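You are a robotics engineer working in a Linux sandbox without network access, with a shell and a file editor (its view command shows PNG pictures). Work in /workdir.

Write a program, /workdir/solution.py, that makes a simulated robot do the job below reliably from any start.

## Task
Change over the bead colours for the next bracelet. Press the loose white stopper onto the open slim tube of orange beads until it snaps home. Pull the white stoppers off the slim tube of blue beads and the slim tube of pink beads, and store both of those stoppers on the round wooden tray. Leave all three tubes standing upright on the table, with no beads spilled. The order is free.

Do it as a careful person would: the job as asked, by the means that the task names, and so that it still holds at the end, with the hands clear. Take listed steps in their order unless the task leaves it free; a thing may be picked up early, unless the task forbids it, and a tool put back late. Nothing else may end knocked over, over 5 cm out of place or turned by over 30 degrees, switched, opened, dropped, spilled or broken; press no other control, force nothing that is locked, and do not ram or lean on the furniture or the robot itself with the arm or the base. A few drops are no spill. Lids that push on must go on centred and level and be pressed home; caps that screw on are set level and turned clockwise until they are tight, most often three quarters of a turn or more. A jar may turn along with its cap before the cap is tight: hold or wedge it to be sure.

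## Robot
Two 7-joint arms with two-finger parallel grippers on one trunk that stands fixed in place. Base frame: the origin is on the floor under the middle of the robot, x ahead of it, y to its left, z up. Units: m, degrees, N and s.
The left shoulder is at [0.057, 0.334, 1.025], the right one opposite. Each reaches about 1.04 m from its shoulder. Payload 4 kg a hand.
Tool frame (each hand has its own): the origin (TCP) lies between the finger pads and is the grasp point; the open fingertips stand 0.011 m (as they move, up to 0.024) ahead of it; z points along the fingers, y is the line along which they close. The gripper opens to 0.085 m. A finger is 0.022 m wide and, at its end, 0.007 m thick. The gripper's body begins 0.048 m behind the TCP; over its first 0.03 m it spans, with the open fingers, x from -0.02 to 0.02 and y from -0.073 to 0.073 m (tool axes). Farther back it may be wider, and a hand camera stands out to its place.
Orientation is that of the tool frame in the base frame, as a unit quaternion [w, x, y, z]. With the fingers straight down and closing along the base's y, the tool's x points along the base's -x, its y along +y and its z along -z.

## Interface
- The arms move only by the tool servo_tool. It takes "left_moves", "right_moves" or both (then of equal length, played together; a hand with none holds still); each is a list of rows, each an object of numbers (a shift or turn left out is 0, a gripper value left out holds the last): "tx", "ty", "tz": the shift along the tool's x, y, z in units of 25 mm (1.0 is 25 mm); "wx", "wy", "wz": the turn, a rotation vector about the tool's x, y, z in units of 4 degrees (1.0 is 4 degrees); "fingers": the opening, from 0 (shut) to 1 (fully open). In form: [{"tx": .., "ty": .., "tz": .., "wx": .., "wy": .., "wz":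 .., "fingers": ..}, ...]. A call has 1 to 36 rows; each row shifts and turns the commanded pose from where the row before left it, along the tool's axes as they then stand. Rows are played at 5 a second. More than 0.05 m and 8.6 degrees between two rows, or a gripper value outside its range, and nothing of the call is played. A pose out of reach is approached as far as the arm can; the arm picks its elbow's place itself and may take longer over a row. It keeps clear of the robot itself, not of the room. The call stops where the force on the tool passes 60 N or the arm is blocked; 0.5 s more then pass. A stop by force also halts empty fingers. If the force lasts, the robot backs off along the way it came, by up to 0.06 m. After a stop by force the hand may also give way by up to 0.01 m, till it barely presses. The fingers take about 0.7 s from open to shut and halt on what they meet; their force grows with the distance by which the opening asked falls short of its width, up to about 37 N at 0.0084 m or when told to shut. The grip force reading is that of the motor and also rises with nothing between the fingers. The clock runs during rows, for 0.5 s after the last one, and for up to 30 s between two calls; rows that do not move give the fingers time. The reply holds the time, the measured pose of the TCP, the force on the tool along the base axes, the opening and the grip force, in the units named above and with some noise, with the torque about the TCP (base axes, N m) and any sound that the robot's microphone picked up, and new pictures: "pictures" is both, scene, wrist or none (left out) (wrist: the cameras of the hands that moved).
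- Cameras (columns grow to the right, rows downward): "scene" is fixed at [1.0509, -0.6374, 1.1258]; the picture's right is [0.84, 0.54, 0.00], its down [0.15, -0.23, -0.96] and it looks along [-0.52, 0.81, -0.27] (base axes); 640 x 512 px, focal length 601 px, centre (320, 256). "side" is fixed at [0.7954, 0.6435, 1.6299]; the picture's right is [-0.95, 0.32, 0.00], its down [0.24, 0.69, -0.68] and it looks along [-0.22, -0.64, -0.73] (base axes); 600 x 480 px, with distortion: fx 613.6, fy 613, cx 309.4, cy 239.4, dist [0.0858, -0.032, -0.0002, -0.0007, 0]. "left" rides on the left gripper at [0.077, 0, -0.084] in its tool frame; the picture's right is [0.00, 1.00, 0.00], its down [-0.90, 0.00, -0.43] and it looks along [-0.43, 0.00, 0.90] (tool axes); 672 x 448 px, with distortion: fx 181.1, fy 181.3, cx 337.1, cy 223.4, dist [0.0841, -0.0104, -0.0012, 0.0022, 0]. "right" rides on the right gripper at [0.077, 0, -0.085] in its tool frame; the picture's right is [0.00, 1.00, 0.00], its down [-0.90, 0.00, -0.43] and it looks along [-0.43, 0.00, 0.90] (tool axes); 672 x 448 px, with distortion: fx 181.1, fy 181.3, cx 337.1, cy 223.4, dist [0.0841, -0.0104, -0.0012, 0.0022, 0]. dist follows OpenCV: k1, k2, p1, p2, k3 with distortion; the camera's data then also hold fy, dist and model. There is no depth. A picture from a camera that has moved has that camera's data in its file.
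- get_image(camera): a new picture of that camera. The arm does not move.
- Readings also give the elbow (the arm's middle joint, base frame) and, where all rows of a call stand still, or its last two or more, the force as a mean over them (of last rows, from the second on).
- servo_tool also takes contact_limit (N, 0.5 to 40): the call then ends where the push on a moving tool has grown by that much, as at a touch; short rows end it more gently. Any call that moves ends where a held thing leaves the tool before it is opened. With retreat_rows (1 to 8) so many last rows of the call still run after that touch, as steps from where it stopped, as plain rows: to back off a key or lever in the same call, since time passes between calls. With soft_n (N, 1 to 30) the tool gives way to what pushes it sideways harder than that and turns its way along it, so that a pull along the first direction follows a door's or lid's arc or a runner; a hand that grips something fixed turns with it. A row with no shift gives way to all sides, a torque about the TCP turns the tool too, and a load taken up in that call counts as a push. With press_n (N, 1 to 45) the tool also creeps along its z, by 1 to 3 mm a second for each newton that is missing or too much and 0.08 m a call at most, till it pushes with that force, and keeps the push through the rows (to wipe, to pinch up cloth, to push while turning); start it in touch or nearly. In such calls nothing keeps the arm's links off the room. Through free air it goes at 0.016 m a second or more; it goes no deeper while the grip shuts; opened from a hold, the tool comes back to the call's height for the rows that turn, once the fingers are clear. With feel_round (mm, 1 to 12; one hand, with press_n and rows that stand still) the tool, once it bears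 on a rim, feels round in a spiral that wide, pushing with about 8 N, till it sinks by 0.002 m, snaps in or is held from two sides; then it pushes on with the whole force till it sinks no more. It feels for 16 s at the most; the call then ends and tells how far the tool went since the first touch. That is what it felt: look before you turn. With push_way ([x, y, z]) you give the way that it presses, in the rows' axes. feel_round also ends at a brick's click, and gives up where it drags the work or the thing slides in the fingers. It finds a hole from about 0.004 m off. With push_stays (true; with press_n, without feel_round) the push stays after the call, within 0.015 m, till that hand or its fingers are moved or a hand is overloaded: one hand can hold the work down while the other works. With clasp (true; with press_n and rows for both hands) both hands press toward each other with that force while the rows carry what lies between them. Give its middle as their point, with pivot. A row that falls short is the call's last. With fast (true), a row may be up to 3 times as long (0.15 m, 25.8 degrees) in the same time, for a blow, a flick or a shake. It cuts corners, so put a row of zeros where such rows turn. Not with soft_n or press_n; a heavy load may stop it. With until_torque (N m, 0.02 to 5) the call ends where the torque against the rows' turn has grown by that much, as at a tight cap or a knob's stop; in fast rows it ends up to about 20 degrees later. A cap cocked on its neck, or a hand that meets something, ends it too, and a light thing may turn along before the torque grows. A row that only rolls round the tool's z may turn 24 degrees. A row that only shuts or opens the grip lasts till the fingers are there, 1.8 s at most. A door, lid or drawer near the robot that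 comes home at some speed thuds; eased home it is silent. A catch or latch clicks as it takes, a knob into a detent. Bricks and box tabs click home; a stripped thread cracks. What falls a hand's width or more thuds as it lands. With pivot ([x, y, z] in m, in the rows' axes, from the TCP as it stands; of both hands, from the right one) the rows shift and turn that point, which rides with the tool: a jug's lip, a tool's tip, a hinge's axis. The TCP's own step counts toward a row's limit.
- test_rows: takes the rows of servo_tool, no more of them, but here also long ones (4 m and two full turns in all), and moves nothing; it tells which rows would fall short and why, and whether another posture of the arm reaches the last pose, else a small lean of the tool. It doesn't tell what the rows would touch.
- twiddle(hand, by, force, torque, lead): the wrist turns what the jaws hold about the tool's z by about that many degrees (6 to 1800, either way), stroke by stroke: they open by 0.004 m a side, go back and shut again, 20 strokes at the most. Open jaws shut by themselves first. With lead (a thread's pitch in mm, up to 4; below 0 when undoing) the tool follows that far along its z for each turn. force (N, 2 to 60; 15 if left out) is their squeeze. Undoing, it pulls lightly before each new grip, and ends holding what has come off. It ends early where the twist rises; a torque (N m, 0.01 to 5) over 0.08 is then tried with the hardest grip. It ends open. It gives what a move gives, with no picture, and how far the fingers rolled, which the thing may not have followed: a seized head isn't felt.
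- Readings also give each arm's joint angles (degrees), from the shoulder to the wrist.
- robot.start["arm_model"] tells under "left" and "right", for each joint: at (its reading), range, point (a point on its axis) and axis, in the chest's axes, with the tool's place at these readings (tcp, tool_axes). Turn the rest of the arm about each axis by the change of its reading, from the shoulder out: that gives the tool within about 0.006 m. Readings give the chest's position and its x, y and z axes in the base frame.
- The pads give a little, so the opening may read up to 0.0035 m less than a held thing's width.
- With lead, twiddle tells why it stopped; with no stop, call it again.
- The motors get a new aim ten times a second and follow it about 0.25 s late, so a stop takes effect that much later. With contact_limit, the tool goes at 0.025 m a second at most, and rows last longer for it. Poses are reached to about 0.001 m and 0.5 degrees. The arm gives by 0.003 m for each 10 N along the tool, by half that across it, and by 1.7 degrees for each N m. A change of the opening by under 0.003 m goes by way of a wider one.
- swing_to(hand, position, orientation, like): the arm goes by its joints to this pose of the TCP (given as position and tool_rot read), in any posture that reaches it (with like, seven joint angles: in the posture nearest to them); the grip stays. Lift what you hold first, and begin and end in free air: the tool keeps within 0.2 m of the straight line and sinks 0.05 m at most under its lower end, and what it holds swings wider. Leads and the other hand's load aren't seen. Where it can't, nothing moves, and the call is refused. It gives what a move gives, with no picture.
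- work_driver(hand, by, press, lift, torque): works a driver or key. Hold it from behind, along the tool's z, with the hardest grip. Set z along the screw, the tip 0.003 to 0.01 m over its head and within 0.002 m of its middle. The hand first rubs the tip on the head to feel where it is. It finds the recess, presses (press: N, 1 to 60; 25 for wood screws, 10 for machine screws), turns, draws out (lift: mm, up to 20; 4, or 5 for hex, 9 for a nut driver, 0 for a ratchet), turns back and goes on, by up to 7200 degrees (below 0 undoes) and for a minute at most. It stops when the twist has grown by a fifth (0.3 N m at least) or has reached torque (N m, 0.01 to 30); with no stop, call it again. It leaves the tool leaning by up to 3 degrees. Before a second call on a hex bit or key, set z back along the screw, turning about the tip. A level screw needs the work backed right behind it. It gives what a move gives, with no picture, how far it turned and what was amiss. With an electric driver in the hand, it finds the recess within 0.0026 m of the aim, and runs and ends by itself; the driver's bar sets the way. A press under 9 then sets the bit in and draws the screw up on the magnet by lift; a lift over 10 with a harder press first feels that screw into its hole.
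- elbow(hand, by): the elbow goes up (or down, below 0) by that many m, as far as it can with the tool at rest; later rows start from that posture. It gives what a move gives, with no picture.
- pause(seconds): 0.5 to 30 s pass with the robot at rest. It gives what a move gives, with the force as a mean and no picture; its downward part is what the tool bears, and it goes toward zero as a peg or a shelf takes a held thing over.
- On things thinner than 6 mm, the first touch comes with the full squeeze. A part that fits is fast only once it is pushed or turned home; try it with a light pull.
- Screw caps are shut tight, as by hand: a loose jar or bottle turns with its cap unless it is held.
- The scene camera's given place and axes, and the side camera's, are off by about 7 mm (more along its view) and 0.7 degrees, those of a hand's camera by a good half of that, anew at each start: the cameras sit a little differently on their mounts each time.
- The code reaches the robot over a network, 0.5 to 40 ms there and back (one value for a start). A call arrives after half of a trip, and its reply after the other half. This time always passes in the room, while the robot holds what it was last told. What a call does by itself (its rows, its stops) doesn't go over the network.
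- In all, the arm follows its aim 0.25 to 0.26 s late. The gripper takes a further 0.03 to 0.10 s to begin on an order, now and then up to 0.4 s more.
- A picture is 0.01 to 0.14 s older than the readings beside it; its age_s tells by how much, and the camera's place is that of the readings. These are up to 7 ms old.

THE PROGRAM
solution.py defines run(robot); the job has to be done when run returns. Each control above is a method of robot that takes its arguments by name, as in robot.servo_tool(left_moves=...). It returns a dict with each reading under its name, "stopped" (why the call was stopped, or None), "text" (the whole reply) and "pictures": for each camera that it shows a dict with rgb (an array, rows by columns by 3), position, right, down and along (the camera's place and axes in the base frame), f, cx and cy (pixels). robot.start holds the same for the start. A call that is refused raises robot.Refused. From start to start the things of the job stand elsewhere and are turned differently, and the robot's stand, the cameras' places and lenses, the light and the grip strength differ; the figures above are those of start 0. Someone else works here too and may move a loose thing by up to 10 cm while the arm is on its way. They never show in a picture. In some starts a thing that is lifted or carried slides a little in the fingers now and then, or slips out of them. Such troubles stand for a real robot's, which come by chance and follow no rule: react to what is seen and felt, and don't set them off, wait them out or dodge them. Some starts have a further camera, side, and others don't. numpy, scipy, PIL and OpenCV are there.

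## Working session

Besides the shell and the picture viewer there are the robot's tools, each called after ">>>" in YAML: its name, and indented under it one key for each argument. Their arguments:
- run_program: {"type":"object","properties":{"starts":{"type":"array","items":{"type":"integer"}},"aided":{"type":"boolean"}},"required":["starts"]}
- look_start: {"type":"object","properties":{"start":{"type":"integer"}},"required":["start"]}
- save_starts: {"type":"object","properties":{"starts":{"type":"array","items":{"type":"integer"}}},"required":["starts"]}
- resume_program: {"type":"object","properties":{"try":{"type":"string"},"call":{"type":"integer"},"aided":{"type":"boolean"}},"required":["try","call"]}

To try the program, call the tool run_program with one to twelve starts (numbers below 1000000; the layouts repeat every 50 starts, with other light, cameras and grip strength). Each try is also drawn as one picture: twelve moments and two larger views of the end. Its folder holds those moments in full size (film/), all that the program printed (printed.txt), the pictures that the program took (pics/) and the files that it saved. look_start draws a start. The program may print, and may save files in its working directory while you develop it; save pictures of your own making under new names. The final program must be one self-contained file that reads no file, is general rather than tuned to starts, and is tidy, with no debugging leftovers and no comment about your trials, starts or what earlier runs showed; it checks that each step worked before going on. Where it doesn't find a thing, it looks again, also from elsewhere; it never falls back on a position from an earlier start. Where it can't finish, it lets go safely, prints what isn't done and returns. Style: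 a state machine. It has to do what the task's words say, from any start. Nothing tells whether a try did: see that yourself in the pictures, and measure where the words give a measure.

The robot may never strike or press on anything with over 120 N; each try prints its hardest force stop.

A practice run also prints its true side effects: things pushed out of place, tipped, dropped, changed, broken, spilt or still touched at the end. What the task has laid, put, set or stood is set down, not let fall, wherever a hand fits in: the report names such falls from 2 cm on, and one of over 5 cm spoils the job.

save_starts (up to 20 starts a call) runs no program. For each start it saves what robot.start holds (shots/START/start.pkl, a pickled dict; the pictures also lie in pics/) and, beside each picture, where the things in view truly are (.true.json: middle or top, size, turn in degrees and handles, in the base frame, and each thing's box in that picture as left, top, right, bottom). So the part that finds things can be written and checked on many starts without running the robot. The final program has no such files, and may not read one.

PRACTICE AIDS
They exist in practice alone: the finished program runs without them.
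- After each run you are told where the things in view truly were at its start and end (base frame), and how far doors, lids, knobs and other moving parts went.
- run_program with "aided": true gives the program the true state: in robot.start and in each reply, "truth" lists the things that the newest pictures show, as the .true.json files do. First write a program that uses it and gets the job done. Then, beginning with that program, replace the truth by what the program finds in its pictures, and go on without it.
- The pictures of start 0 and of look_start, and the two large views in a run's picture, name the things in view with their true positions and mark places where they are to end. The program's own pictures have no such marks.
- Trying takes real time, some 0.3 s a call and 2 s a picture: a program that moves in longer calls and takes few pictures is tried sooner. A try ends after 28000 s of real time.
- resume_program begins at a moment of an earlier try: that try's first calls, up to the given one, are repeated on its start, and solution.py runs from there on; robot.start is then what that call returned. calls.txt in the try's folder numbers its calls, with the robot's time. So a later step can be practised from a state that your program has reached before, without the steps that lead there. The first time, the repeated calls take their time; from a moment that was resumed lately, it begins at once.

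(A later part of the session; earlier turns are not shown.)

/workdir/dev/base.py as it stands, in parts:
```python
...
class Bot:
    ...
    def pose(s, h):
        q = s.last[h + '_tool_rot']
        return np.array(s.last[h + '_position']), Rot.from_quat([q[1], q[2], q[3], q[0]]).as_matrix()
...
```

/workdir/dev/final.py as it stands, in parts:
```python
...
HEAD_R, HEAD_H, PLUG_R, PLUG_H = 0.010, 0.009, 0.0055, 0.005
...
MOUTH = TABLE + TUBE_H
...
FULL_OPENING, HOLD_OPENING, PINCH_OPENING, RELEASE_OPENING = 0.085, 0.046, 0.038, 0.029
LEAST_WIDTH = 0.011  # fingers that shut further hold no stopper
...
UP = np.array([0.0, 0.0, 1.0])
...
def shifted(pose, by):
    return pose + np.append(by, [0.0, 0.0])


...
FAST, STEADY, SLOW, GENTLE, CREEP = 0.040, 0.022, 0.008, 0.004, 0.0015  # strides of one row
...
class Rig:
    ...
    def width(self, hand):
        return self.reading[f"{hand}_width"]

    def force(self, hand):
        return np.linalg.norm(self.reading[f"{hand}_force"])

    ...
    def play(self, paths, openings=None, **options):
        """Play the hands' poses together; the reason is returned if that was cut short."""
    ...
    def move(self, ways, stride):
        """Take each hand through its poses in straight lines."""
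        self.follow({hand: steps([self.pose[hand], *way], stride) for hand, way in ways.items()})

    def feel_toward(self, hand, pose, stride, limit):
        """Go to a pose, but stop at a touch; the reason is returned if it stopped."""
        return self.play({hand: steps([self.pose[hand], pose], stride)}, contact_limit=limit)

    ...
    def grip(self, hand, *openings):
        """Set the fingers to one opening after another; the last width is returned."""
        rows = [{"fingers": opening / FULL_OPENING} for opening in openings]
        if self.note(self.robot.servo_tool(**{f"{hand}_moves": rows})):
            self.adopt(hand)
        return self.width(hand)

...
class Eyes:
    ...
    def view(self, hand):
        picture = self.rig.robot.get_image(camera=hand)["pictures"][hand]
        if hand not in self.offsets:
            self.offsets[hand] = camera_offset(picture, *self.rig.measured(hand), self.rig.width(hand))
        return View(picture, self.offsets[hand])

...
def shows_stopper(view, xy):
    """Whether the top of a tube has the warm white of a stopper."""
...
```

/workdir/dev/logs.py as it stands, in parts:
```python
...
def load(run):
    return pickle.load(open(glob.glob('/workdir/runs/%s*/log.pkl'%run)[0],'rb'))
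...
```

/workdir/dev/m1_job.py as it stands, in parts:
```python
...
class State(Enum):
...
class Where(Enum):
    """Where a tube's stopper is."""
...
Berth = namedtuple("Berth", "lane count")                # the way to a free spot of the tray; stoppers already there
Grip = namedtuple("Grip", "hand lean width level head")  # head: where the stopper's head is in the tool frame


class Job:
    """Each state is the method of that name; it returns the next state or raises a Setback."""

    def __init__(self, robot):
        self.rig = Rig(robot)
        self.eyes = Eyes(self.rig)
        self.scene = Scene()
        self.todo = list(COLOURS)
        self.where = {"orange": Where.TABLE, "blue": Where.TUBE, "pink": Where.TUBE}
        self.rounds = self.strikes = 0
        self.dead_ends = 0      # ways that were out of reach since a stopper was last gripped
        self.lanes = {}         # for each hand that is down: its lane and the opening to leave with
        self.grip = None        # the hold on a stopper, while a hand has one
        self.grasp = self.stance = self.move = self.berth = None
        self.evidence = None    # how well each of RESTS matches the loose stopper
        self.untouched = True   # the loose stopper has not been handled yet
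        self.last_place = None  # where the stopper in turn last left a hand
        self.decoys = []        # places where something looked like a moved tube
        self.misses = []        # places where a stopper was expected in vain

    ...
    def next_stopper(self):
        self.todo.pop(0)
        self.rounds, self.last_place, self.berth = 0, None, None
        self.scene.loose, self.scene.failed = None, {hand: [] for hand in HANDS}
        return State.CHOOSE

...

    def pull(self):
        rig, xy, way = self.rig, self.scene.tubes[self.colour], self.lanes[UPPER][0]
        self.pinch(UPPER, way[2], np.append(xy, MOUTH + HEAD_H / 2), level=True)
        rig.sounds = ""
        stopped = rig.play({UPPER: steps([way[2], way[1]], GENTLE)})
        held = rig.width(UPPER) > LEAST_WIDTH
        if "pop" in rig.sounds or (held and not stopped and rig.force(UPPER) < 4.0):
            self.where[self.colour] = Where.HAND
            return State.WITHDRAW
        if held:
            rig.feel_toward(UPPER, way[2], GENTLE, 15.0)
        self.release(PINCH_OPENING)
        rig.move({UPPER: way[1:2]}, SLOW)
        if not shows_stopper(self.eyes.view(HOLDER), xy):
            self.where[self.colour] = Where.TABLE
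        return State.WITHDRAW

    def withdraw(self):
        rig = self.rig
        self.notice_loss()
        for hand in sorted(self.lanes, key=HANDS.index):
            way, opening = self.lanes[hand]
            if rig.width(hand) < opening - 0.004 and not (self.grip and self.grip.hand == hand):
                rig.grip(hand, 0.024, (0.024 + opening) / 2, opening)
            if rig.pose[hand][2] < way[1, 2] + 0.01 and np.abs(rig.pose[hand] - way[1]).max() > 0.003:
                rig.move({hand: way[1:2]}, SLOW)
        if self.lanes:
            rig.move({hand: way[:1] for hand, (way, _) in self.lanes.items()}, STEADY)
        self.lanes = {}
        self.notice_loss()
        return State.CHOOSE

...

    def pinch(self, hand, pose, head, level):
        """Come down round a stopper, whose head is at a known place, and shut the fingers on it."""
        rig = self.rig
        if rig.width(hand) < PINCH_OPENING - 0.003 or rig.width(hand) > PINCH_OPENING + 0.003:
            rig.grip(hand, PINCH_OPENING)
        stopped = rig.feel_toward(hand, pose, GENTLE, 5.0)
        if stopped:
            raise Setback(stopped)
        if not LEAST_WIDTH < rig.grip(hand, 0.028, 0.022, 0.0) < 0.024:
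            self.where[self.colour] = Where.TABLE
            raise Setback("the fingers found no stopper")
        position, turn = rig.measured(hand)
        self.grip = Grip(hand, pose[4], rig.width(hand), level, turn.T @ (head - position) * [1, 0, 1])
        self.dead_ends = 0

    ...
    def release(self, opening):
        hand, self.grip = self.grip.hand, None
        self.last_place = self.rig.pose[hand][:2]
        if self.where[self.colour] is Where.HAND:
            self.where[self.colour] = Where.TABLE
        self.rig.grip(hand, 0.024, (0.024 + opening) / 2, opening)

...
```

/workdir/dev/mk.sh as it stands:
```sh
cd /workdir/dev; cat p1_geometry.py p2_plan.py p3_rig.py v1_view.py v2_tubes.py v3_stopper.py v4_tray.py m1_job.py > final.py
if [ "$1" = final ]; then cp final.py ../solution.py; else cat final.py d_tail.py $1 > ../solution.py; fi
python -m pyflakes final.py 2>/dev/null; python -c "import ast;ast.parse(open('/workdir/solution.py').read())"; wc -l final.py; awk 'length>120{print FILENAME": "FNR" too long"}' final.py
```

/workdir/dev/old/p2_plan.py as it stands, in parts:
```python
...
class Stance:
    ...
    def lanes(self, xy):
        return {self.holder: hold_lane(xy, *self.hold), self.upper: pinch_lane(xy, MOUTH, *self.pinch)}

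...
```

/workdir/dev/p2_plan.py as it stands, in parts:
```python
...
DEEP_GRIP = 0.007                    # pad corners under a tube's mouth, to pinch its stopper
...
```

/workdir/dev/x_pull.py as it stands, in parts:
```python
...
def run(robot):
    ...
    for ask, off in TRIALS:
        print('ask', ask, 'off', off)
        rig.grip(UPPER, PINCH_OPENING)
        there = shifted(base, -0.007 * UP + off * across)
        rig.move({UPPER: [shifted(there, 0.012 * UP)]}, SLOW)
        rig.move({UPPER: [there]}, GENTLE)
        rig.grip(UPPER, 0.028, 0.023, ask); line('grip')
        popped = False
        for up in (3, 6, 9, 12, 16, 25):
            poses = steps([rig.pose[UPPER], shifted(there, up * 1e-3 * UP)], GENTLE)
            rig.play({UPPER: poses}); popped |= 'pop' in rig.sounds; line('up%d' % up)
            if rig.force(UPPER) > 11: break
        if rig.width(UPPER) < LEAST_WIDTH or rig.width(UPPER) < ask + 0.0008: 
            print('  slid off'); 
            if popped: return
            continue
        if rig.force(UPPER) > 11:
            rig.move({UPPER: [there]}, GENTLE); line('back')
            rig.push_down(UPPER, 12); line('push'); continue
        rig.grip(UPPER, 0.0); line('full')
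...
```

>>> resume_program:
  try: "019_start223"
  call: 85

```text
start 223: the program ran to its end; ended at 284 s after 115 calls; force stops 0; side effects: bead tube is still touched; picture: runs/020_start223/film.png
truly, at the start (base frame, m): seed bead tube middle [0.844, -0.222, 0.8], turned -104.0 degrees; seed bead tube middle [0.632, 0.19, 0.8], turned -118.0 degrees; round wooden tray middle [0.834, 0.081, 0.766], turned -150.0 degrees; seed bead tube middle [0.657, 0.027, 0.8], turned -111.0 degrees; bead tube stopper middle [0.632, 0.19, 0.842], turned -118.0 degrees; bead tube stopper middle [0.657, 0.027, 0.842], turned -111.0 degrees; long beading needle middle [0.801, 0.064, 0.826], turned -153.0 degrees; long beading needle middle [0.802, 0.064, 0.826], turned -153.0 degrees; long beading needle middle [0.805, 0.062, 0.827], turned -153.0 degrees; bead tube stopper middle [0.62, -0.07, 0.767], turned -90.0 degrees; glue tube cap middle [0.778, 0.091, 0.77], turned -48.0 degrees; glue tube cap middle [0.795, 0.085, 0.77], turned -48.0 degrees; small glue tube middle [0.807, 0.116, 0.771], turned -48.0 degrees; small flowered vase middle [0.799, 0.053, 0.789], turned -150.0 degrees; small glue tube middle [0.823, 0.11, 0.769], turned -48.0 degrees; resin pendant middle [0.803, 0.356, 0.763], turned -60.0 degrees
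truly, at the end (base frame, m): seed bead tube middle [0.843, -0.221, 0.8], turned -102.0 degrees; seed bead tube middle [0.632, 0.189, 0.8], turned -118.0 degrees; round wooden tray middle [0.834, 0.081, 0.766], turned -150.0 degrees; seed bead tube middle [0.655, 0.028, 0.8], turned -102.0 degrees; bead tube stopper middle [0.699, 0.094, 0.77], turned -29.0 degrees; glue tube cap middle [0.778, 0.091, 0.77], turned -48.0 degrees; small flowered vase middle [0.799, 0.053, 0.789], turned -150.0 degrees; long beading needle middle [0.801, 0.064, 0.826], turned -153.0 degrees; long beading needle middle [0.802, 0.064, 0.826], turned -153.0 degrees; long beading needle middle [0.802, 0.063, 0.827], turned -152.0 degrees; long beading needle middle [0.805, 0.062, 0.827], turned -153.0 degrees; glue tube cap middle [0.795, 0.085, 0.77], turned -48.0 degrees; small glue tube middle [0.807, 0.116, 0.771], turned -48.0 degrees; small glue tube middle [0.823, 0.11, 0.769], turned -48.0 degrees; bead tube stopper middle [0.87, 0.069, 0.771], turned -111.0 degrees; gold and rainbow bead strand middle [0.937, -0.074, 0.762]
truly, parts that move: tool drawer slides from 0 (shut) to 320 (open) mm: 0 at the start, 0 to 0 on the way, 0 at the end; round nose pliers handle turns from 0 (shut) to 13 (open) degrees: -0 at the start, -0 to -0 on the way, -0 at the end
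 up9    Lz -1.4 Fz  -6.9 w 18.7 g 16.6 | Rz 5.5 Fz   7.3 w 18.2 g 30 
  up12   Lz 1.2 Fz -11.3 w 18.7 g 16.6 | Rz 8.2 Fz  11.4 w 18.2 g 30 
  back   Lz -5.6 Fz  -2.2 w 18.7 g 16.3 | Rz 1.2 Fz   1.3 w 18.2 g 30 
  push   Lz -8.6 Fz   9.8 w 18.7 g 16.8 | Rz 0.1 Fz   0.0 w 18.2 g 30 
ask 0.015 off -0.0012
  grip   Lz -6.5 Fz   1.3 w 18.8 g 16.8 | Rz 0.1 Fz  -1.1 w 18.2 g 30 
  up3    Lz -5.4 Fz  -0.9 w 18.8 g 16.9 | Rz 1.2 Fz   2.0 w 18.2 g 30 
  up6    Lz -4.2 Fz  -3.7 w 18.8 g 17.2 | Rz 2.6 Fz   3.5 w 18.2 g 30 
  up9    Lz -2.4 Fz  -4.4 w 18.8 g 17.1 | Rz 4.0 Fz   4.6 w 18.2 g 29 
  up12   Lz -1.1 Fz  -7.1 w 18.8 g 16.9 | Rz 5.6 Fz   7.0 w 18.2 g 30 
  up16   Lz 9.8 Fz  -0.1 w 14.7 g  0.1 | Rz 0.0 Fz   0.0 w 18.2 g 30 
  up25   Lz 9.8 Fz  -0.1 w 14.7 g  0.1 | Rz 0.0 Fz   0.5 w 18.2 g 30 
  slid off
ask 0.018 off 0
  grip   Lz -6.6 Fz   1.5 w 18.9 g  2.3 | Rz 0.2 Fz   0.3 w 18.2 g 30 
  up3    Lz -4.8 Fz  -2.2 w 18.9 g  2.5 | Rz 1.4 Fz   1.7 w 18.2 g 30 
  up6    Lz -2.7 Fz  -3.0 w 18.9 g  3.0 | Rz 2.1 Fz   3.4 w 18.2 g 30 
  up9    Lz 1.9 Fz   0.2 w 17.9 g  0.1 | Rz 0.1 Fz   1.2 w 18.2 g 30 
  up12   Lz 5.2 Fz  -0.1 w 17.9 g  0.0 | Rz 0.1 Fz   0.8 w 18.2 g 30 
  up16   Lz 8.8 Fz  -0.3 w 17.9 g  0.1 | Rz 0.1 Fz   0.1 w 18.2 g 30 
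  up25   Lz 17.9 Fz   0.6 w 17.9 g  0.0 | Rz 0.1 Fz   0.8 w 18.2 g 30 
  slid off
ask 0.0 off 0
  grip   Lz -7.0 Fz   1.2 w 18.6 g 29.3 | Rz 0.0 Fz  -0.8 w 18.2 g 30 
  up3    Lz -5.6 Fz  -1.8 w 18.6 g 29.7 | Rz 1.6 Fz   2.2 w 18.2 g 30 
  up6    Lz -4.3 Fz  -2.6 w 18.6 g 30.1 | Rz 2.8 Fz   4.1 w 18.2 g 30 
  up9    Lz -2.2 Fz  -6.0 w 18.6 g 29.6 | Rz 4.9 Fz   6.5 w 18.2 g 30 
  up12   Lz 0.6 Fz  -9.6 w 18.6 g 29.5 | Rz 7.6 Fz  11.4 w 18.2 g 30 
  up16   Lz 3.7 Fz -13.2 w 18.6 g 29.5 | Rz 10.7 Fz  13.7 w 18.2 g 30 
  back   Lz -5.4 Fz  -1.1 w 18.6 g 30.2 | Rz 1.2 Fz   0.6 w 18.2 g 30 
  push   Lz -6.9 Fz  12.0 w 18.6 g 29.8 | Rz -0.2 Fz  -0.9 w 18.2 g 30 
ask 0.0 off 0.0012
  grip   Lz -6.4 Fz   0.6 w 18.9 g 29.8 | Rz 0.1 Fz   0.8 w 18.2 g 30 
  up3    Lz -5.1 Fz  -2.5 w 18.9 g 29.8 | Rz 1.3 Fz   1.3 w 18.2 g 30 
  up6    Lz -3.6 Fz  -5.2 w 18.9 g 30.3 | Rz 3.1 Fz   5.5 w 18.2 g 30 
  up9    Lz -1.8 Fz  -6.8 w 18.9 g 30.1 | Rz 4.9 Fz   5.8 w 18.2 g 30 
  up12   Lz 1.4 Fz -10.7 w 18.9 g 29.9 | Rz 8.0 Fz  10.6 w 18.2 g 30 
  up16   Lz 4.0 Fz -13.7 w 18.9 g 29.8 | Rz 10.6 Fz  14.4 w 18.2 g 30 
  back   Lz -5.7 Fz  -0.8 w 18.9 g 29.6 | Rz 0.9 Fz   0.5 w 18.2 g 30 
  push   Lz -6.6 Fz  11.2 w 18.9 g 29.9 | Rz -0.1 Fz  -1.0 w 18.2 g 30
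```

```bash
cd /workdir; head -60 runs/020_start223/printed.txt
```

```text
ask 0.0165 off 0
  grip   Lz -6.3 Fz   1.7 w 19.9 g 13.2 | Rz 0.3 Fz  -0.2 w 18.4 g 30 
  up3    Lz -5.5 Fz  -1.6 w 19.9 g 13.5 | Rz 0.7 Fz   2.2 w 18.4 g 29 
  up6    Lz -4.1 Fz  -3.8 w 19.9 g 12.8 | Rz 2.4 Fz   3.5 w 18.4 g 30  pop
  up9    Lz 2.3 Fz  -0.1 w 19.9 g 13.6 | Rz 0.1 Fz   0.3 w 18.4 g 30 
  up12   Lz 5.5 Fz   0.8 w 19.9 g 12.7 | Rz 0.1 Fz   0.9 w 18.4 g 30 
  up16   Lz 8.9 Fz   0.1 w 19.9 g 13.8 | Rz 0.1 Fz   2.5 w 18.4 g 30 
  up25   Lz 17.9 Fz   0.4 w 19.9 g 13.1 | Rz 0.1 Fz   1.7 w 18.4 g 30 
  full   Lz 18.0 Fz   0.7 w 19.9 g 30.0 | Rz 0.1 Fz   3.0 w 18.4 g 30 
  press  Lz -6.4 Fz   1.1 w 19.9 g 29.9 | Rz 0.2 Fz  -0.5 w 18.4 g 30  snap
ask 0.0165 off 0.0012
  grip   Lz -7.7 Fz   0.4 w 19.8 g 12.8 | Rz 0.1 Fz   0.1 w 18.4 g 30 
  up3    Lz -6.6 Fz  -1.7 w 19.8 g 13.3 | Rz 1.2 Fz   2.1 w 18.4 g 30 
  up6    Lz -0.0 Fz   1.8 w 19.8 g 13.6 | Rz 0.1 Fz  -0.6 w 18.4 g 30  pop
  up9    Lz 1.9 Fz   0.8 w 19.8 g 13.2 | Rz 0.1 Fz  -0.1 w 18.4 g 30 
  up12   Lz 4.9 Fz   0.3 w 19.8 g 13.0 | Rz 0.1 Fz   0.3 w 18.4 g 30 
  up16   Lz 8.8 Fz   0.6 w 19.8 g 13.2 | Rz 0.1 Fz  -0.5 w 18.4 g 30 
  up25   Lz 17.9 Fz   0.4 w 19.8 g 13.1 | Rz 0.1 Fz   1.5 w 18.4 g 30 
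  full   Lz 17.9 Fz   0.0 w 19.8 g 30.2 | Rz 0.1 Fz   0.9 w 18.4 g 30 
  press  Lz -3.1 Fz   7.7 w 19.8 g 29.7 | Rz 0.1 Fz  -1.1 w 18.4 g 30 
ask 0.0165 off -0.0012
  grip   Lz -6.2 Fz   1.6 w 20.1 g 13.0 | Rz 0.2 Fz   0.4 w 18.4 g 30 
  up3    Lz -5.6 Fz  -1.2 w 20.1 g 13.2 | Rz 0.7 Fz   0.9 w 18.4 g 30 
  up6    Lz -2.5 Fz  -2.2 w 20.1 g 12.8 | Rz 1.1 Fz   2.1 w 18.4 g 30 
  up9    Lz 2.8 Fz   0.0 w 20.1 g 12.9 | Rz 0.2 Fz   1.2 w 18.4 g 30 
  up12   Lz 5.7 Fz  -0.2 w 20.1 g 13.2 | Rz 0.2 Fz   1.0 w 18.2 g 30 
  up16   Lz 9.0 Fz  -0.7 w 20.1 g 12.4 | Rz 0.2 Fz   0.3 w 18.2 g 29 
  up25   Lz 18.4 Fz  -0.7 w 20.1 g 13.7 | Rz 0.2 Fz   0.2 w 18.2 g 30 
  full   Lz 18.0 Fz  -0.3 w 20.1 g 29.8 | Rz 0.2 Fz  -0.2 w 18.2 g 30 
  press  Lz -6.0 Fz   8.8 w 20.1 g 29.8 | Rz 0.0 Fz  -0.6 w 18.2 g 29 
ask 0.015 off 0
  grip   Lz -7.0 Fz  -0.2 w 18.8 g 17.5 | Rz 0.2 Fz  -0.5 w 18.2 g 30 
  up3    Lz -5.7 Fz  -1.8 w 18.8 g 16.7 | Rz 1.3 Fz   2.2 w 18.2 g 29 
  up6    Lz -3.9 Fz  -4.0 w 18.8 g 16.5 | Rz 2.9 Fz   3.2 w 18.2 g 30 
  up9    Lz -3.0 Fz  -5.1 w 18.8 g 16.8 | Rz 4.3 Fz   4.6 w 18.2 g 30 
  up12   Lz -1.1 Fz  -7.4 w 18.8 g 17.1 | Rz 6.0 Fz   7.6 w 18.2 g 30 
  up16   Lz 2.9 Fz -12.0 w 19.3 g 16.6 | Rz 9.7 Fz  12.0 w 18.2 g 29 
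  back   Lz -5.9 Fz  -0.8 w 18.5 g 16.5 | Rz 0.8 Fz   0.3 w 18.2 g 30 
  push   Lz -7.4 Fz  11.5 w 18.5 g 17.2 | Rz 0.1 Fz  -1.1 w 18.2 g 30 
ask 0.015 off 0.0012
  grip   Lz -6.9 Fz   0.8 w 18.7 g 16.6 | Rz 0.2 Fz   0.3 w 18.2 g 30 
  up3    Lz -5.7 Fz  -2.3 w 18.7 g 16.4 | Rz 1.4 Fz   2.1 w 18.2 g 30 
  up6    Lz -3.6 Fz  -6.4 w 18.7 g 16.5 | Rz 3.3 Fz   5.2 w 18.2 g 30 
  up9    Lz -1.4 Fz  -6.9 w 18.7 g 16.6 | Rz 5.5 Fz   7.3 w 18.2 g 30 
  up12   Lz 1.2 Fz -11.3 w 18.7 g 16.6 | Rz 8.2 Fz  11.4 w 18.2 g 30 
  back   Lz -5.6 Fz  -2.2 w 18.7 g 16.3 | Rz 1.2 Fz   1.3 w 18.2 g 30 
  push   Lz -8.6 Fz   9.8 w 18.7 g 16.8 | Rz 0.1 Fz   0.0 w 18.2 g 30 
ask 0.015 off -0.0012
  grip   Lz -6.5 Fz   1.3 w 18.8 g 16.8 | Rz 0.1 Fz  -1.1 w 18.2 g 30 
  up3    Lz -5.4 Fz  -0.9 w 18.8 g 16.9 | Rz 1.2 Fz   2.0 w 18.2 g 30 
  up6    Lz -4.2 Fz  -3.7 w 18.8 g 17.2 | Rz 2.6 Fz   3.5 w 18.2 g 30 
  up9    Lz -2.4 Fz  -4.4 w 18.8 g 17.1 | Rz 4.0 Fz   4.6 w 18.2 g 29 
  up12   Lz -1.1 Fz  -7.1 w 18.8 g 16.9 | Rz 5.6 Fz   7.0 w 18.2 g 30 
  up16   Lz 9.8 Fz  -0.1 w 14.7 g  0.1 | Rz 0.0 Fz   0.0 w 18.2 g 30 
  up25   Lz 9.8 Fz  -0.1 w 14.7 g  0.1 | Rz 0.0 Fz   0.5 w 18.2 g 30 
  slid off
ask 0.018 off 0
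  grip   Lz -6.6 Fz   1.5 w 18.9 g  2.3 | Rz 0.2 Fz   0.3 w 18.2 g 30 
  up3    Lz -4.8 Fz  -2.2 w 18.9 g  2.5 | Rz 1.4 Fz   1.7 w 18.2 g 30 
  up6    Lz -2.7 Fz  -3.0 w 18.9 g  3.0 | Rz 2.1 Fz   3.4 w 18.2 g 30 
```

```bash
cd /workdir/dev; sed -i 's/^TRIALS = .*/TRIALS = [(0.0, 0)]/' x_pull.py; sed -i 's/if rig.force(UPPER) > 11: break/if rig.force(UPPER) > 18: break/; s/if rig.force(UPPER) > 11:$/if rig.force(UPPER) > 18:/; s/for up in (3, 6, 9, 12, 16, 25):/for up in (3, 6, 9, 12, 16, 20, 25):/' x_pull.py; cat final.py x_pull.py > ../solution.py
```

```text
(no output)
```

>>> resume_program:
  try: "019_start7"
  call: 178

```text
start 7: the program ran to its end; ended at 249 s after 16 calls; force stops 0; side effects: bead tube is still touched; picture: runs/021_start7/film.png
truly, at the start (base frame, m): seed bead tube middle [0.764, -0.076, 0.8], turned 153.0 degrees; seed bead tube middle [0.591, -0.164, 0.8], turned -10.0 degrees; round wooden tray middle [0.784, 0.081, 0.766], turned -150.0 degrees; seed bead tube middle [0.627, 0.218, 0.8], turned 157.0 degrees; bead tube stopper middle [0.591, -0.164, 0.842], turned -10.0 degrees; bead tube stopper middle [0.627, 0.218, 0.842], turned 157.0 degrees; bead tube stopper middle [0.57, -0.07, 0.767], turned -90.0 degrees; long beading needle middle [0.752, 0.064, 0.826], turned -153.0 degrees; long beading needle middle [0.752, 0.063, 0.827], turned -152.0 degrees; long beading needle middle [0.755, 0.062, 0.827], turned -153.0 degrees; glue tube cap middle [0.728, 0.091, 0.77], turned -48.0 degrees; small flowered vase middle [0.749, 0.053, 0.789], turned -150.0 degrees; glue tube cap middle [0.745, 0.085, 0.77], turned -48.0 degrees; small glue tube middle [0.757, 0.116, 0.771], turned -48.0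 degrees
truly, at the end (base frame, m): seed bead tube middle [0.761, -0.076, 0.8], turned 150.0 degrees; seed bead tube middle [0.59, -0.163, 0.8], turned -9.0 degrees; round wooden tray middle [0.784, 0.081, 0.766], turned -150.0 degrees; seed bead tube middle [0.627, 0.223, 0.809], turned 156.0 degrees; bead tube stopper middle [0.627, 0.222, 0.852], turned 158.0 degrees; glue tube cap middle [0.728, 0.091, 0.77], turned -48.0 degrees; small glue tube middle [0.757, 0.116, 0.771], turned -48.0 degrees; glue tube cap middle [0.745, 0.085, 0.77], turned -48.0 degrees; small glue tube middle [0.773, 0.11, 0.769], turned -48.0 degrees; long beading needle middle [0.752, 0.064, 0.826], turned -153.0 degrees; resin pendant middle [0.753, 0.356, 0.763], turned -60.0 degrees; long beading needle middle [0.752, 0.063, 0.827], turned -152.0 degrees; round nose pliers handle middle [0.808, 0.271, 0.764], turned to -0.0 degrees (shut 0.0, open 13.0); long beading needle middle [0.755, 0.062, 0.827], turned -153.0 degrees; small flowered vase middle [0.749, 0.053, 0.789], turned -150.0 degrees; round nose pliers middle [0.834, 0.262, 0.764], turned -82.0 degrees
truly, parts that move: kitchen scale tare button slides from 0 (shut) to 2 (open) mm: -0 at the start, -0 to -0 on the way, -0 at the end; round nose pliers handle turns from 0 (shut) to 13 (open) degrees: -0 at the start, -0 to -0 on the way, -0 at the end; tool drawer slides from 0 (shut) to 320 (open) mm: 0 at the start, 0 to 0 on the way, 0 at the end
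ask 0.0 off 0
  grip   Lz -7.6 Fz   0.3 w 20.0 g 43.8 | Rz 0.2 Fz  -0.3 w 19.1 g 44 
  up3    Lz -5.5 Fz  -2.8 w 20.0 g 44.0 | Rz 2.6 Fz   2.4 w 19.1 g 44 
  up6    Lz -2.4 Fz  -5.5 w 20.0 g 43.6 | Rz 5.0 Fz   5.3 w 19.1 g 44  pop
  up9    Lz -0.3 Fz  -7.2 w 20.0 g 44.1 | Rz 7.0 Fz   8.0 w 19.1 g 43 
  up12   Lz 2.1 Fz  -8.9 w 20.0 g 43.6 | Rz 8.2 Fz   8.5 w 19.1 g 44 
  up16   Lz 8.6 Fz   2.5 w 20.0 g 44.2 | Rz -1.8 Fz   0.3 w 19.1 g 43 
  up20   Lz 11.0 Fz   0.8 w 20.0 g 44.3 | Rz 0.9 Fz  -0.3 w 19.1 g 44 
  up25   Lz 13.5 Fz  -1.9 w 20.0 g 43.9 | Rz 2.9 Fz   2.0 w 19.1 g 44 
  full   Lz 13.9 Fz  -1.8 w 20.0 g 43.8 | Rz 3.3 Fz   1.4 w 19.1 g 45 
  press  Lz 4.1 Fz   3.2 w 20.0 g 44.1 | Rz -3.4 Fz  -4.0 w 19.1 g 44
```

```bash
cd /workdir/dev; sed -i 's/^TRIALS = .*/TRIALS = [(0.017, 0), (0.017, 0.0006), (0.017, -0.0006), (0.0175, 0), (0.016, 0), (0.015, 0)]/; s/rig.push_down(UPPER, 15, feel_round=4); line(.press.)/rig.push_down(UPPER, 20, feel_round=4); snapped = "snap" in rig.sounds; line("press")\n        if not snapped: break/; s/for up in (3, 6, 9, 12, 16, 20, 25):/for up in (3, 6, 9, 12, 20):/; s/if rig.force(UPPER) > 18: break/if rig.force(UPPER) > 7: break/; s/if rig.force(UPPER) > 18:$/if rig.force(UPPER) > 7:/' x_pull.py; cat final.py x_pull.py > ../solution.py
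```

```text
(no output)
```

>>> resume_program:
  try: "019_start7"
  call: 178

```text
start 7: the program ran to its end; ended at 265 s after 16 calls; force stops 0; side effects: bead tube is still touched; picture: runs/022_start7/film.png
truly, at the start (base frame, m): seed bead tube middle [0.764, -0.076, 0.8], turned 153.0 degrees; seed bead tube middle [0.591, -0.164, 0.8], turned -10.0 degrees; round wooden tray middle [0.784, 0.081, 0.766], turned -150.0 degrees; seed bead tube middle [0.627, 0.218, 0.8], turned 157.0 degrees; bead tube stopper middle [0.591, -0.164, 0.842], turned -10.0 degrees; bead tube stopper middle [0.627, 0.218, 0.842], turned 157.0 degrees; bead tube stopper middle [0.57, -0.07, 0.767], turned -90.0 degrees; long beading needle middle [0.752, 0.064, 0.826], turned -153.0 degrees; long beading needle middle [0.752, 0.063, 0.827], turned -152.0 degrees; long beading needle middle [0.755, 0.062, 0.827], turned -153.0 degrees; glue tube cap middle [0.728, 0.091, 0.77], turned -48.0 degrees; small flowered vase middle [0.749, 0.053, 0.789], turned -150.0 degrees; glue tube cap middle [0.745, 0.085, 0.77], turned -48.0 degrees; small glue tube middle [0.757, 0.116, 0.771], turned -48.0 degrees
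truly, at the end (base frame, m): seed bead tube middle [0.761, -0.076, 0.8], turned 150.0 degrees; seed bead tube middle [0.59, -0.163, 0.8], turned -9.0 degrees; round wooden tray middle [0.784, 0.081, 0.766], turned -150.0 degrees; seed bead tube middle [0.625, 0.219, 0.8], turned 158.0 degrees; bead tube stopper middle [0.655, 0.277, 0.767], turned 73.0 degrees; glue tube cap middle [0.728, 0.091, 0.77], turned -48.0 degrees; small glue tube middle [0.757, 0.116, 0.771], turned -48.0 degrees; glue tube cap middle [0.745, 0.085, 0.77], turned -48.0 degrees; small glue tube middle [0.773, 0.11, 0.769], turned -48.0 degrees; long beading needle middle [0.751, 0.064, 0.826], turned -153.0 degrees; long beading needle middle [0.752, 0.064, 0.826], turned -153.0 degrees; long beading needle middle [0.752, 0.063, 0.827], turned -152.0 degrees; resin pendant middle [0.753, 0.356, 0.763], turned -60.0 degrees; long beading needle middle [0.755, 0.062, 0.827], turned -153.0 degrees; round nose pliers handle middle [0.808, 0.271, 0.764], turned to -0.0 degrees (shut 0.0, open 13.0); small flowered vase middle [0.749, 0.053, 0.789], turned -150.0 degrees
truly, parts that move: round nose pliers handle turns from 0 (shut) to 13 (open) degrees: -0 at the start, -0 to -0 on the way, -0 at the end
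ask 0.017 off 0
  grip   Lz -7.6 Fz  -0.1 w 20.4 g 12.3 | Rz 0.2 Fz  -0.4 w 19.1 g 44 
  up3    Lz -5.4 Fz  -2.7 w 20.4 g 12.4 | Rz 2.7 Fz   2.3 w 19.1 g 44 
  up6    Lz -0.3 Fz   3.8 w 20.4 g 12.0 | Rz -0.1 Fz   1.7 w 19.1 g 44  pop
  up9    Lz 1.8 Fz   0.1 w 20.4 g 11.8 | Rz 0.0 Fz  -0.6 w 19.1 g 44 
  up12   Lz 4.1 Fz  -0.1 w 20.4 g 12.3 | Rz 0.0 Fz  -0.7 w 19.1 g 44 
  up20   Lz 12.7 Fz  -0.3 w 20.4 g 12.8 | Rz 0.0 Fz   0.6 w 19.1 g 44 
  full   Lz 12.7 Fz  -0.2 w 19.9 g 37.7 | Rz 0.0 Fz  -0.3 w 19.1 g 44 
  press  Lz -3.5 Fz   7.2 w 19.9 g 37.3 | Rz -0.1 Fz   0.7 w 18.5 g 43
```

```bash
cd /workdir; head -22 runs/022_start7/printed.txt
```

```text
ask 0.017 off 0
  grip   Lz -7.6 Fz  -0.1 w 20.4 g 12.3 | Rz 0.2 Fz  -0.4 w 19.1 g 44 
  up3    Lz -5.4 Fz  -2.7 w 20.4 g 12.4 | Rz 2.7 Fz   2.3 w 19.1 g 44 
  up6    Lz -0.3 Fz   3.8 w 20.4 g 12.0 | Rz -0.1 Fz   1.7 w 19.1 g 44  pop
  up9    Lz 1.8 Fz   0.1 w 20.4 g 11.8 | Rz 0.0 Fz  -0.6 w 19.1 g 44 
  up12   Lz 4.1 Fz  -0.1 w 20.4 g 12.3 | Rz 0.0 Fz  -0.7 w 19.1 g 44 
  up20   Lz 12.7 Fz  -0.3 w 20.4 g 12.8 | Rz 0.0 Fz   0.6 w 19.1 g 44 
  full   Lz 12.7 Fz  -0.2 w 19.9 g 37.7 | Rz 0.0 Fz  -0.3 w 19.1 g 44 
  press  Lz -3.5 Fz   7.2 w 19.9 g 37.3 | Rz -0.1 Fz   0.7 w 18.5 g 43 
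```

```bash
cd /workdir/dev; cat sub.py; python - <<'E'
from sub import *
f='m1_job.py'
s=open(f).read()
a=s.index("    def pull(self):"); b=s.index("    def withdraw(self):")
s=s[:a]+'''    def pull(self):
        rig, xy, way = self.rig, self.scene.tubes[self.colour], self.lanes[UPPER][0]
        tug, self.tugs = self.tugs[0], self.tugs[::-1]
        there = shifted(way[2], (DEEP_GRIP - tug.depth) * UP)
        rig.play({HOLDER: shifted(rig.pose[HOLDER], -HOLD_DOWN * UP)[None]})
        self.pinch(UPPER, there, np.append(xy, MOUTH + HEAD_H / 2), level=True, opening=tug.opening)
        stopped = rig.feel_toward(UPPER, way[1], GENTLE, tug.limit)
        if not stopped and rig.force(UPPER) < 3.0 and rig.grip(UPPER, 0.0) > LEAST_WIDTH:
            self.where[self.colour] = Where.HAND
            return State.WITHDRAW
        if rig.width(UPPER) > TUBE_WIDTH:
            rig.feel_toward(UPPER, there, GENTLE, 15.0)
        self.release(PINCH_OPENING)
        rig.move({UPPER: way[1:2]}, SLOW)
        if not shows_stopper(self.eyes.view(HOLDER), xy):
            self.where[self.colour] = Where.TABLE
        return State.WITHDRAW

'''+s[b:]
s=s.replace('''    def pinch(self, hand, pose, head, level):
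        """Come down round a stopper, whose head is at a known place, and shut the fingers on it."""''','''    def pinch(self, hand, pose, head, level, opening=0.0):
        """Come down round a stopper, whose head is at a known place, and shut the fingers on it toward an opening."""''')
s=s.replace("if not LEAST_WIDTH < rig.grip(hand, 0.028, 0.022, 0.0) < 0.024:","if not max(LEAST_WIDTH, opening + 0.001) < rig.grip(hand, 0.028, 0.022, opening) < 0.024:")
s=s.replace("if rig.width(UPPER) > TUBE_WIDTH:","if rig.width(UPPER) > max(LEAST_WIDTH, tug.opening + 0.001):")
s=s.replace('''Grip = namedtuple("Grip", "hand lean width level head")  # head: where the stopper's head is in the tool frame
''','''Grip = namedtuple("Grip", "hand lean width level head")  # head: where the stopper's head is in the tool frame

# Two ways to pull a stopper off, tried by turns. A deep pinch carries it more safely, but the pads then
# lie along the tube as well and must squeeze only lightly until they are clear of it.
Tug = namedtuple("Tug", "depth opening limit")
TUGS = Tug(DEEP_GRIP, 0.017, 9.0), Tug(0.001, 0.0, 18.0)
HOLD_DOWN = 0.004  # the holding hand aims this much lower, so that the tube stays on the table
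''')
s=s.replace('''        self.grasp = self.stance = self.move = self.berth = None
''','''        self.grasp = self.stance = self.move = self.berth = None
        self.tugs = TUGS
''')
s=s.replace("self.rounds, self.last_place, self.berth = 0, None, None","self.rounds, self.last_place, self.berth, self.tugs = 0, None, None, TUGS")
open(f,'w').write(s)
E
bash mk.sh; grep -n "sounds" m1_job.py
```

```text
def sub(f,a,b):
    s=open(f).read(); assert s.count(a)==1,(f,a[:80],s.count(a)); open(f,'w').write(s.replace(a,b))
def between(f,a,b,new):
    s=open(f).read(); assert s.count(a)==1,(f,a,s.count(a)); i=s.index(a); j=s.index(b,i+1) if b else len(s); open(f,'w').write(s[:i]+new+s[j:])
1602 final.py
355:        carried, rig.sounds = self.grip is not None, ""
365:            if "snap" in rig.sounds or self.plug_depth() > 0.002:
367:        if "snap" not in rig.sounds and rig.width(UPPER) > LEAST_WIDTH:
374:        if "snap" in rig.sounds:
```

```bash
cd /workdir/dev; cat t_rand.py; python - <<'E'
import pickle,glob
for d in sorted(glob.glob('/workdir/runs/019_*/log.pkl')):
    L=pickle.load(open(d,'rb')); out=[]
    for i,(tag,name,kw,rep) in enumerate(L):
        if tag.endswith('press') and name=='servo_tool' and 'press_n' in kw:
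            p=L[i-1][3]
            out.append('%s dz %.1f z %.1f F %.1f w %.1f>%.1f %s %.1fs %s'%(kw.get('feel_round'),(rep['left_position'][2]-p['left_position'][2])*1e3,rep['left_position'][2]*1e3,rep['left_force'][2],p['left_width']*1e3,rep['left_width']*1e3,'snap' if 'snap' in rep['text'] else '----',rep['time_s']-p['time_s'],(rep['stopped'] or '')[28:60]))
    print(d.split('/')[-2],' | '.join(out))
E
```

```text
import json,time,sys
exec(open('/workdir/dev/final.py').read())
np.set_printoptions(precision=3,suppress=True,linewidth=200)
L=list(json.load(open('/workdir/dev/layouts.json')).values())
REL={c:np.array([np.array(l['tubes'][c[0]])-l['tray'][:2] for l in L]) for c in COLOURS}
LO=np.array([-.214,-.151])
dd=lambda a,b:np.linalg.norm(a-b,axis=-1).min()
print('spacing',[round(dd(REL[a],REL[b]),3) for a,b in itertools.combinations(COLOURS,2)],[round(dd(REL[c],LO),3) for c in COLOURS],[round(dd(REL[c],0),3) for c in COLOURS])
class R(Rig):
    def __init__(s): s.pose=dict(OUTLOOKS[0]); s.edge=0; s.w=.04
    def width(s,h): return s.w if h=="left" else .04
rng=np.random.default_rng(int(sys.argv[1])); bad=shifts=0
for k in range(int(sys.argv[2])):
    while 1:
        rel={c:REL[c][rng.integers(40)]+rng.normal(0,.015,2) for c in COLOURS}; P=np.array([*rel.values(),LO])
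        D=np.linalg.norm(P[:,None]-P,axis=-1)+np.eye(4)
        if D[:3,:3].min()>.055 and D.min()>.04 and np.linalg.norm(P,axis=1).min()>.105 and P[:,0].max()<.025 and P[:,0].min()>-.345: break
    job=Job.__new__(Job); sc=job.scene=Scene(); sc.tray=np.array([.834,.031])+rng.choice([-.05,0,.05],2); sc.vase=sc.tray+[-.03,-.028]; sc.tubes={c:sc.tray+rel[c] for c in COLOURS}; sc.loose=sc.tray+LO
    sc.edge=sc.tray[0]-.36; sc.covered=cKDTree(np.vstack([grid_round(sc.tray,.07,.005),[[sc.edge,y] for y in np.arange(-.7,.7,.005)],[[sc.tray[0]+.06,y] for y in np.arange(-.7,.7,.005)]]))
    sc.on_tray=np.array([sc.tray+np.array(a)+(np.array(b)-a)*t+e*np.array([-.66,.75]) for a,b in (((-.058,.008),(.004,.062)),((-.041,.002),(.02,.056))) for t in np.linspace(0,1,15) for e in (-.005,0,.005)])
    job.todo=list(COLOURS); job.where={"orange":Where.TABLE,"blue":Where.TUBE,"pink":Where.TUBE}; job.rounds=job.strikes=job.dead_ends=0; job.grip=job.berth=None; job.misses=[]; job.evidence=np.eye(len(RESTS))[0]
    start=dict(sc.tubes); r=R(); out=[]; fail=False
    def go(g):
        global fail
        g={h:g.get(h,ASIDE[h]) for h in HANDS}; r.w=.02 if job.grip else .04; p=next(r.routes(g),None)
        if p is None: out.append('NOROUTE %s -> %s gap %.3f'%(r.pose,g,gap_between_arms({h:g[h][None] for h in g})))
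        r.pose.update(g)
    for _ in range(40):
        s=job.choose()
        if s is State.CHECK: break
        c=job.colour if job.todo else None
        if s is State.SHIFT: sc.tubes[job.move.colour]=job.move.goal; out.append('shift'); shifts+=1
        elif s is State.INSPECT:
            g=job.grasp; go({g.hand:grasp_lanes(g,sc.loose)[0][0]})
            if g.z>TABLE+LOW_GRIP: out.append('DRAG'); sc.loose=sc.loose+best_drag(sc,sc.loose); continue
            job.grip=Grip(g.hand,g.pick,.02,g.pick in PINCH_LEANS,None); job.where[c]=Where.HAND; sc.loose=None
        elif s is State.LAY_DOWN:
            w=best_resting_lane(sc,job.grip.hand,job.grip.lean); out.append('lay')
            if w is None: out.append('NOSPOT'); break
            go({job.grip.hand:w[0]}); job.grip=None; job.where[c]=Where.TABLE; sc.loose=w[2,:2]+axes(w[2])[:2]@[-.006,0,.0185]
        elif s is State.HOLD:
            ln=stance_lanes(job.stance,sc.tubes[c]); go({h:ln[h][0] for h in HANDS})
            if c=='orange': job.grip=None; job.where[c]=Where.HOME
            else: job.grip=Grip(UPPER,job.stance.pinch[1],.02,True,None); job.where[c]=Where.HAND
        elif s is State.SCOUT:
            go({UPPER:np.array([*(sc.tray-0.135*unit(-50.0)[:2]),HOVER_Z,-50.,42.])}); job.look_at_tray=lambda:0
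            if not (k%10==0 or np.linalg.norm(P[:3],axis=1).min()<.16): job.berth=Berth(None,0); continue
            try: s=job.scout()
            except Setback: out.append('NOTRAY'); break
            if s is State.SHIFT: sc.tubes[job.move.colour]=job.move.goal; out.append('TRAYSHIFT'); shifts+=1
        elif s is State.STORE:
            w=job.berth.lane; job.berth=None
            if w is not None: go({UPPER:w[0]}); sc.on_tray=np.vstack([sc.on_tray,grid_round(w[2,:2]+axes(w[2])[:2]@[-.006,0,.0185],.009,.003)])
            job.grip=None; job.where[c]=Where.HOME
        elif s is State.FIND: out.append('FIND'); break
    if any(w is not Where.HOME for w in job.where.values()): bad+=1; out.append('FAIL')
    if set(out)-{'shift','lay'} or len(out)>3: print(k,out,sc.tray,start,flush=True)
print('bad',bad,'shifts',shifts)
019_start1078 4 dz -11.2 z 860.0 F 0.8 w 19.9>19.9 snap 9.4s : it sank and bears again, or is
019_start12 4 dz -11.6 z 858.8 F 1.3 w 20.6>20.6 snap 2.9s : it sank and bears again, or is
019_start223 4 dz -11.3 z 859.2 F 1.7 w 20.1>20.1 snap 4.7s : it sank and bears again, or is
019_start26 4 dz -11.5 z 858.6 F 0.4 w 20.0>20.0 snap 6.4s : it sank and bears again, or is
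019_start3 4 dz -11.4 z 859.2 F 1.6 w 20.5>20.5 snap 6.1s : it sank and bears again, or is
019_start31 4 dz -10.8 z 860.6 F 1.2 w 20.4>20.4 snap 8.1s : it sank and bears again, or is
019_start34 4 dz -11.9 z 860.8 F 0.8 w 20.0>20.0 snap 4.8s : it sank and bears again, or is
019_start425 4 dz -14.0 z 860.6 F 1.6 w 20.1>20.1 snap 8.5s : it sank and bears again, or is
019_start536 4 dz -10.1 z 858.9 F 0.1 w 20.1>20.1 snap 16.8s : it sank and bears again, or is
019_start6 4 dz -10.6 z 860.2 F 1.4 w 20.0>20.0 snap 2.7s : it sank and bears again, or is
019_start7 4 dz -10.3 z 860.6 F 1.6 w 19.8>19.8 snap 3.0s : it sank and bears again, or is
019_start9 4 dz -10.1 z 860.4 F 1.7 w 19.9>19.9 snap 6.3s : it sank and bears again, or is
```

```bash
cd /workdir/dev; cat > t_press.py <<'E'
import pickle,glob,sys,re
for pre in sys.argv[1:]:
  for d in sorted(glob.glob('/workdir/runs/%s_*/log.pkl'%pre)):
    L=pickle.load(open(d,'rb')); out=[]
    for i,(tag,name,kw,rep) in enumerate(L):
        if tag.endswith('press') and name=='servo_tool' and 'press_n' in kw:
            p=L[i-1][3]; m=re.search(r'first touch: (\[.*\])',rep['text'])
            out.append('%s dz %.1f z %.1f w %.1f>%.1f %s %.1fs %s'%(kw.get('feel_round'),(rep['left_position'][2]-p['left_position'][2])*1e3,rep['left_position'][2]*1e3,p['left_width']*1e3,rep['left_width']*1e3,'snap' if 'snap' in rep['text'] else '----',rep['time_s']-p['time_s'],m and [round(x*1e3,1) for x in eval(m.group(1))]))
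    print(d.split('/')[-2],' | '.join(out))
E
python t_press.py 011 016 017 019
```

```text
011_start10 4 dz -10.5 z 863.7 w 20.1>20.1 snap 6.5s [-2.4, -1.5, -4.7]
011_start13 4 dz -10.4 z 864.2 w 19.8>19.8 snap 7.4s [1.2, 0.5, -1.3]
011_start14 4 dz -10.7 z 863.7 w 19.9>19.9 snap 5.3s [0.1, 0.3, -1.2]
011_start15 4 dz -10.1 z 863.4 w 19.9>19.9 snap 7.5s [-0.9, 3.0, -4.6]
011_start16 4 dz -12.6 z 863.1 w 20.0>20.0 snap 4.1s [-1.3, -1.0, -4.9]
011_start17 4 dz -10.5 z 862.4 w 19.8>19.8 snap 3.1s [-0.8, 0.9, -1.5]
011_start18 4 dz -11.0 z 864.6 w 19.4>19.4 snap 5.5s [-0.3, 0.4, -1.0]
011_start20 4 dz -10.6 z 864.3 w 19.8>19.8 snap 5.9s [-2.4, -0.3, -4.8]
011_start21 4 dz -11.3 z 864.2 w 19.6>19.6 snap 5.9s [0.4, -0.2, -1.2]
011_start3 4 dz -10.9 z 863.9 w 19.7>19.7 snap 5.8s [-1.6, -1.3, -5.0]
011_start6 4 dz -11.3 z 864.4 w 19.6>19.6 snap 3.2s [-1.1, -0.5, -4.8]
011_start8 4 dz -10.2 z 864.1 w 19.6>19.6 snap 7.7s [0.2, 4.3, -4.9]
016_start1078 4 dz -11.0 z 865.6 w 19.8>19.8 snap 4.7s [0.0, 0.2, -0.8]
016_start132 4 dz -11.0 z 863.5 w 19.6>19.6 snap 4.1s [-0.1, -1.8, -5.1]
016_start233 4 dz -10.5 z 863.8 w 20.1>20.1 snap 5.8s [0.1, 0.1, -1.1]
016_start334 4 dz -9.9 z 866.3 w 19.4>19.4 snap 2.9s [-0.2, 0.7, -0.7]
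016_start435 4 dz -10.4 z 863.7 w 19.6>19.6 snap 3.2s [-1.3, -0.4, -4.8]
016_start536 4 dz -10.3 z 864.1 w 19.8>19.8 snap 8.0s [0.9, 0.1, -1.2]
016_start637 4 dz -11.2 z 864.4 w 19.6>19.6 snap 5.1s [-0.4, 0.7, -1.2]
016_start738 4 dz -10.9 z 863.8 w 19.6>19.6 snap 5.7s [-1.4, -1.5, -4.8]
016_start872 4 dz -11.0 z 863.7 w 20.3>20.3 snap 4.5s [-1.5, 0.5, -4.8]
016_start975 4 dz -10.4 z 863.9 w 19.7>19.7 snap 6.7s [-1.3, 2.8, -4.7]
017_start50 4 dz -11.1 z 863.8 w 19.9>19.9 snap 5.8s [-1.5, -1.3, -4.9]
017_start52 4 dz -11.7 z 864.0 w 19.5>19.5 snap 5.6s [-0.4, -0.6, -1.2]
017_start54 4 dz -11.0 z 864.7 w 19.6>19.6 snap 5.9s [0.3, -0.5, -1.2]
017_start58 4 dz -10.9 z 863.3 w 19.5>19.5 snap 12.3s [0.0, 2.5, -1.5]
017_start60 4 dz -11.3 z 864.2 w 19.6>19.6 snap 3.0s [0.3, -0.4, -1.1]
017_start62 4 dz -11.3 z 865.5 w 19.7>19.7 snap 7.8s [1.5, 0.3, -1.2]
017_start63 4 dz -11.2 z 863.2 w 19.9>19.9 snap 5.3s [0.0, -0.3, -1.2]
017_start66 4 dz -11.3 z 863.7 w 19.3>19.3 snap 5.1s [-0.8, 0.4, -1.2]
017_start7 4 dz -7.3 z 863.1 w 20.1>20.1 snap 5.8s [-2.9, -1.9, -4.8]
019_start1078 4 dz -11.2 z 860.0 w 19.9>19.9 snap 9.4s [0.9, -3.3, -4.7]
019_start12 4 dz -11.6 z 858.8 w 20.6>20.6 snap 2.9s [-0.5, -0.6, -4.9]
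019_start223 4 dz -11.3 z 859.2 w 20.1>20.1 snap 4.7s [-1.7, 0.4, -4.8]
019_start26 4 dz -11.5 z 858.6 w 20.0>20.0 snap 6.4s [-2.8, 0.9, -5.0]
019_start3 4 dz -11.4 z 859.2 w 20.5>20.5 snap 6.1s [-2.7, -1.0, -5.0]
019_start31 4 dz -10.8 z 860.6 w 20.4>20.4 snap 8.1s [1.3, 0.4, -0.8]
019_start34 4 dz -11.9 z 860.8 w 20.0>20.0 snap 4.8s [0.5, 0.0, -0.9]
019_start425 4 dz -14.0 z 860.6 w 20.1>20.1 snap 8.5s [0.3, -4.4, -7.7]
019_start536 4 dz -10.1 z 858.9 w 20.1>20.1 snap 16.8s [-0.7, 1.5, -1.2]
019_start6 4 dz -10.6 z 860.2 w 20.0>20.0 snap 2.7s [0.3, -0.5, -4.7]
019_start7 4 dz -10.3 z 860.6 w 19.8>19.8 snap 3.0s [1.0, -0.2, -4.7]
019_start9 4 dz -10.1 z 860.4 w 19.9>19.9 snap 6.3s [-3.4, -1.1, -5.0]
```

```bash
cd /workdir/dev; export OMP_NUM_THREADS=1; sed -i 's/job.grip=job.berth=None; job.misses/job.grip=job.berth=None; job.tugs=TUGS; job.misses/' t_rand.py; (timeout 900 python t_rand.py 11 330 > /tmp/rand11.txt 2>&1 &) ; sleep 1; echo started
```

```text
started
```

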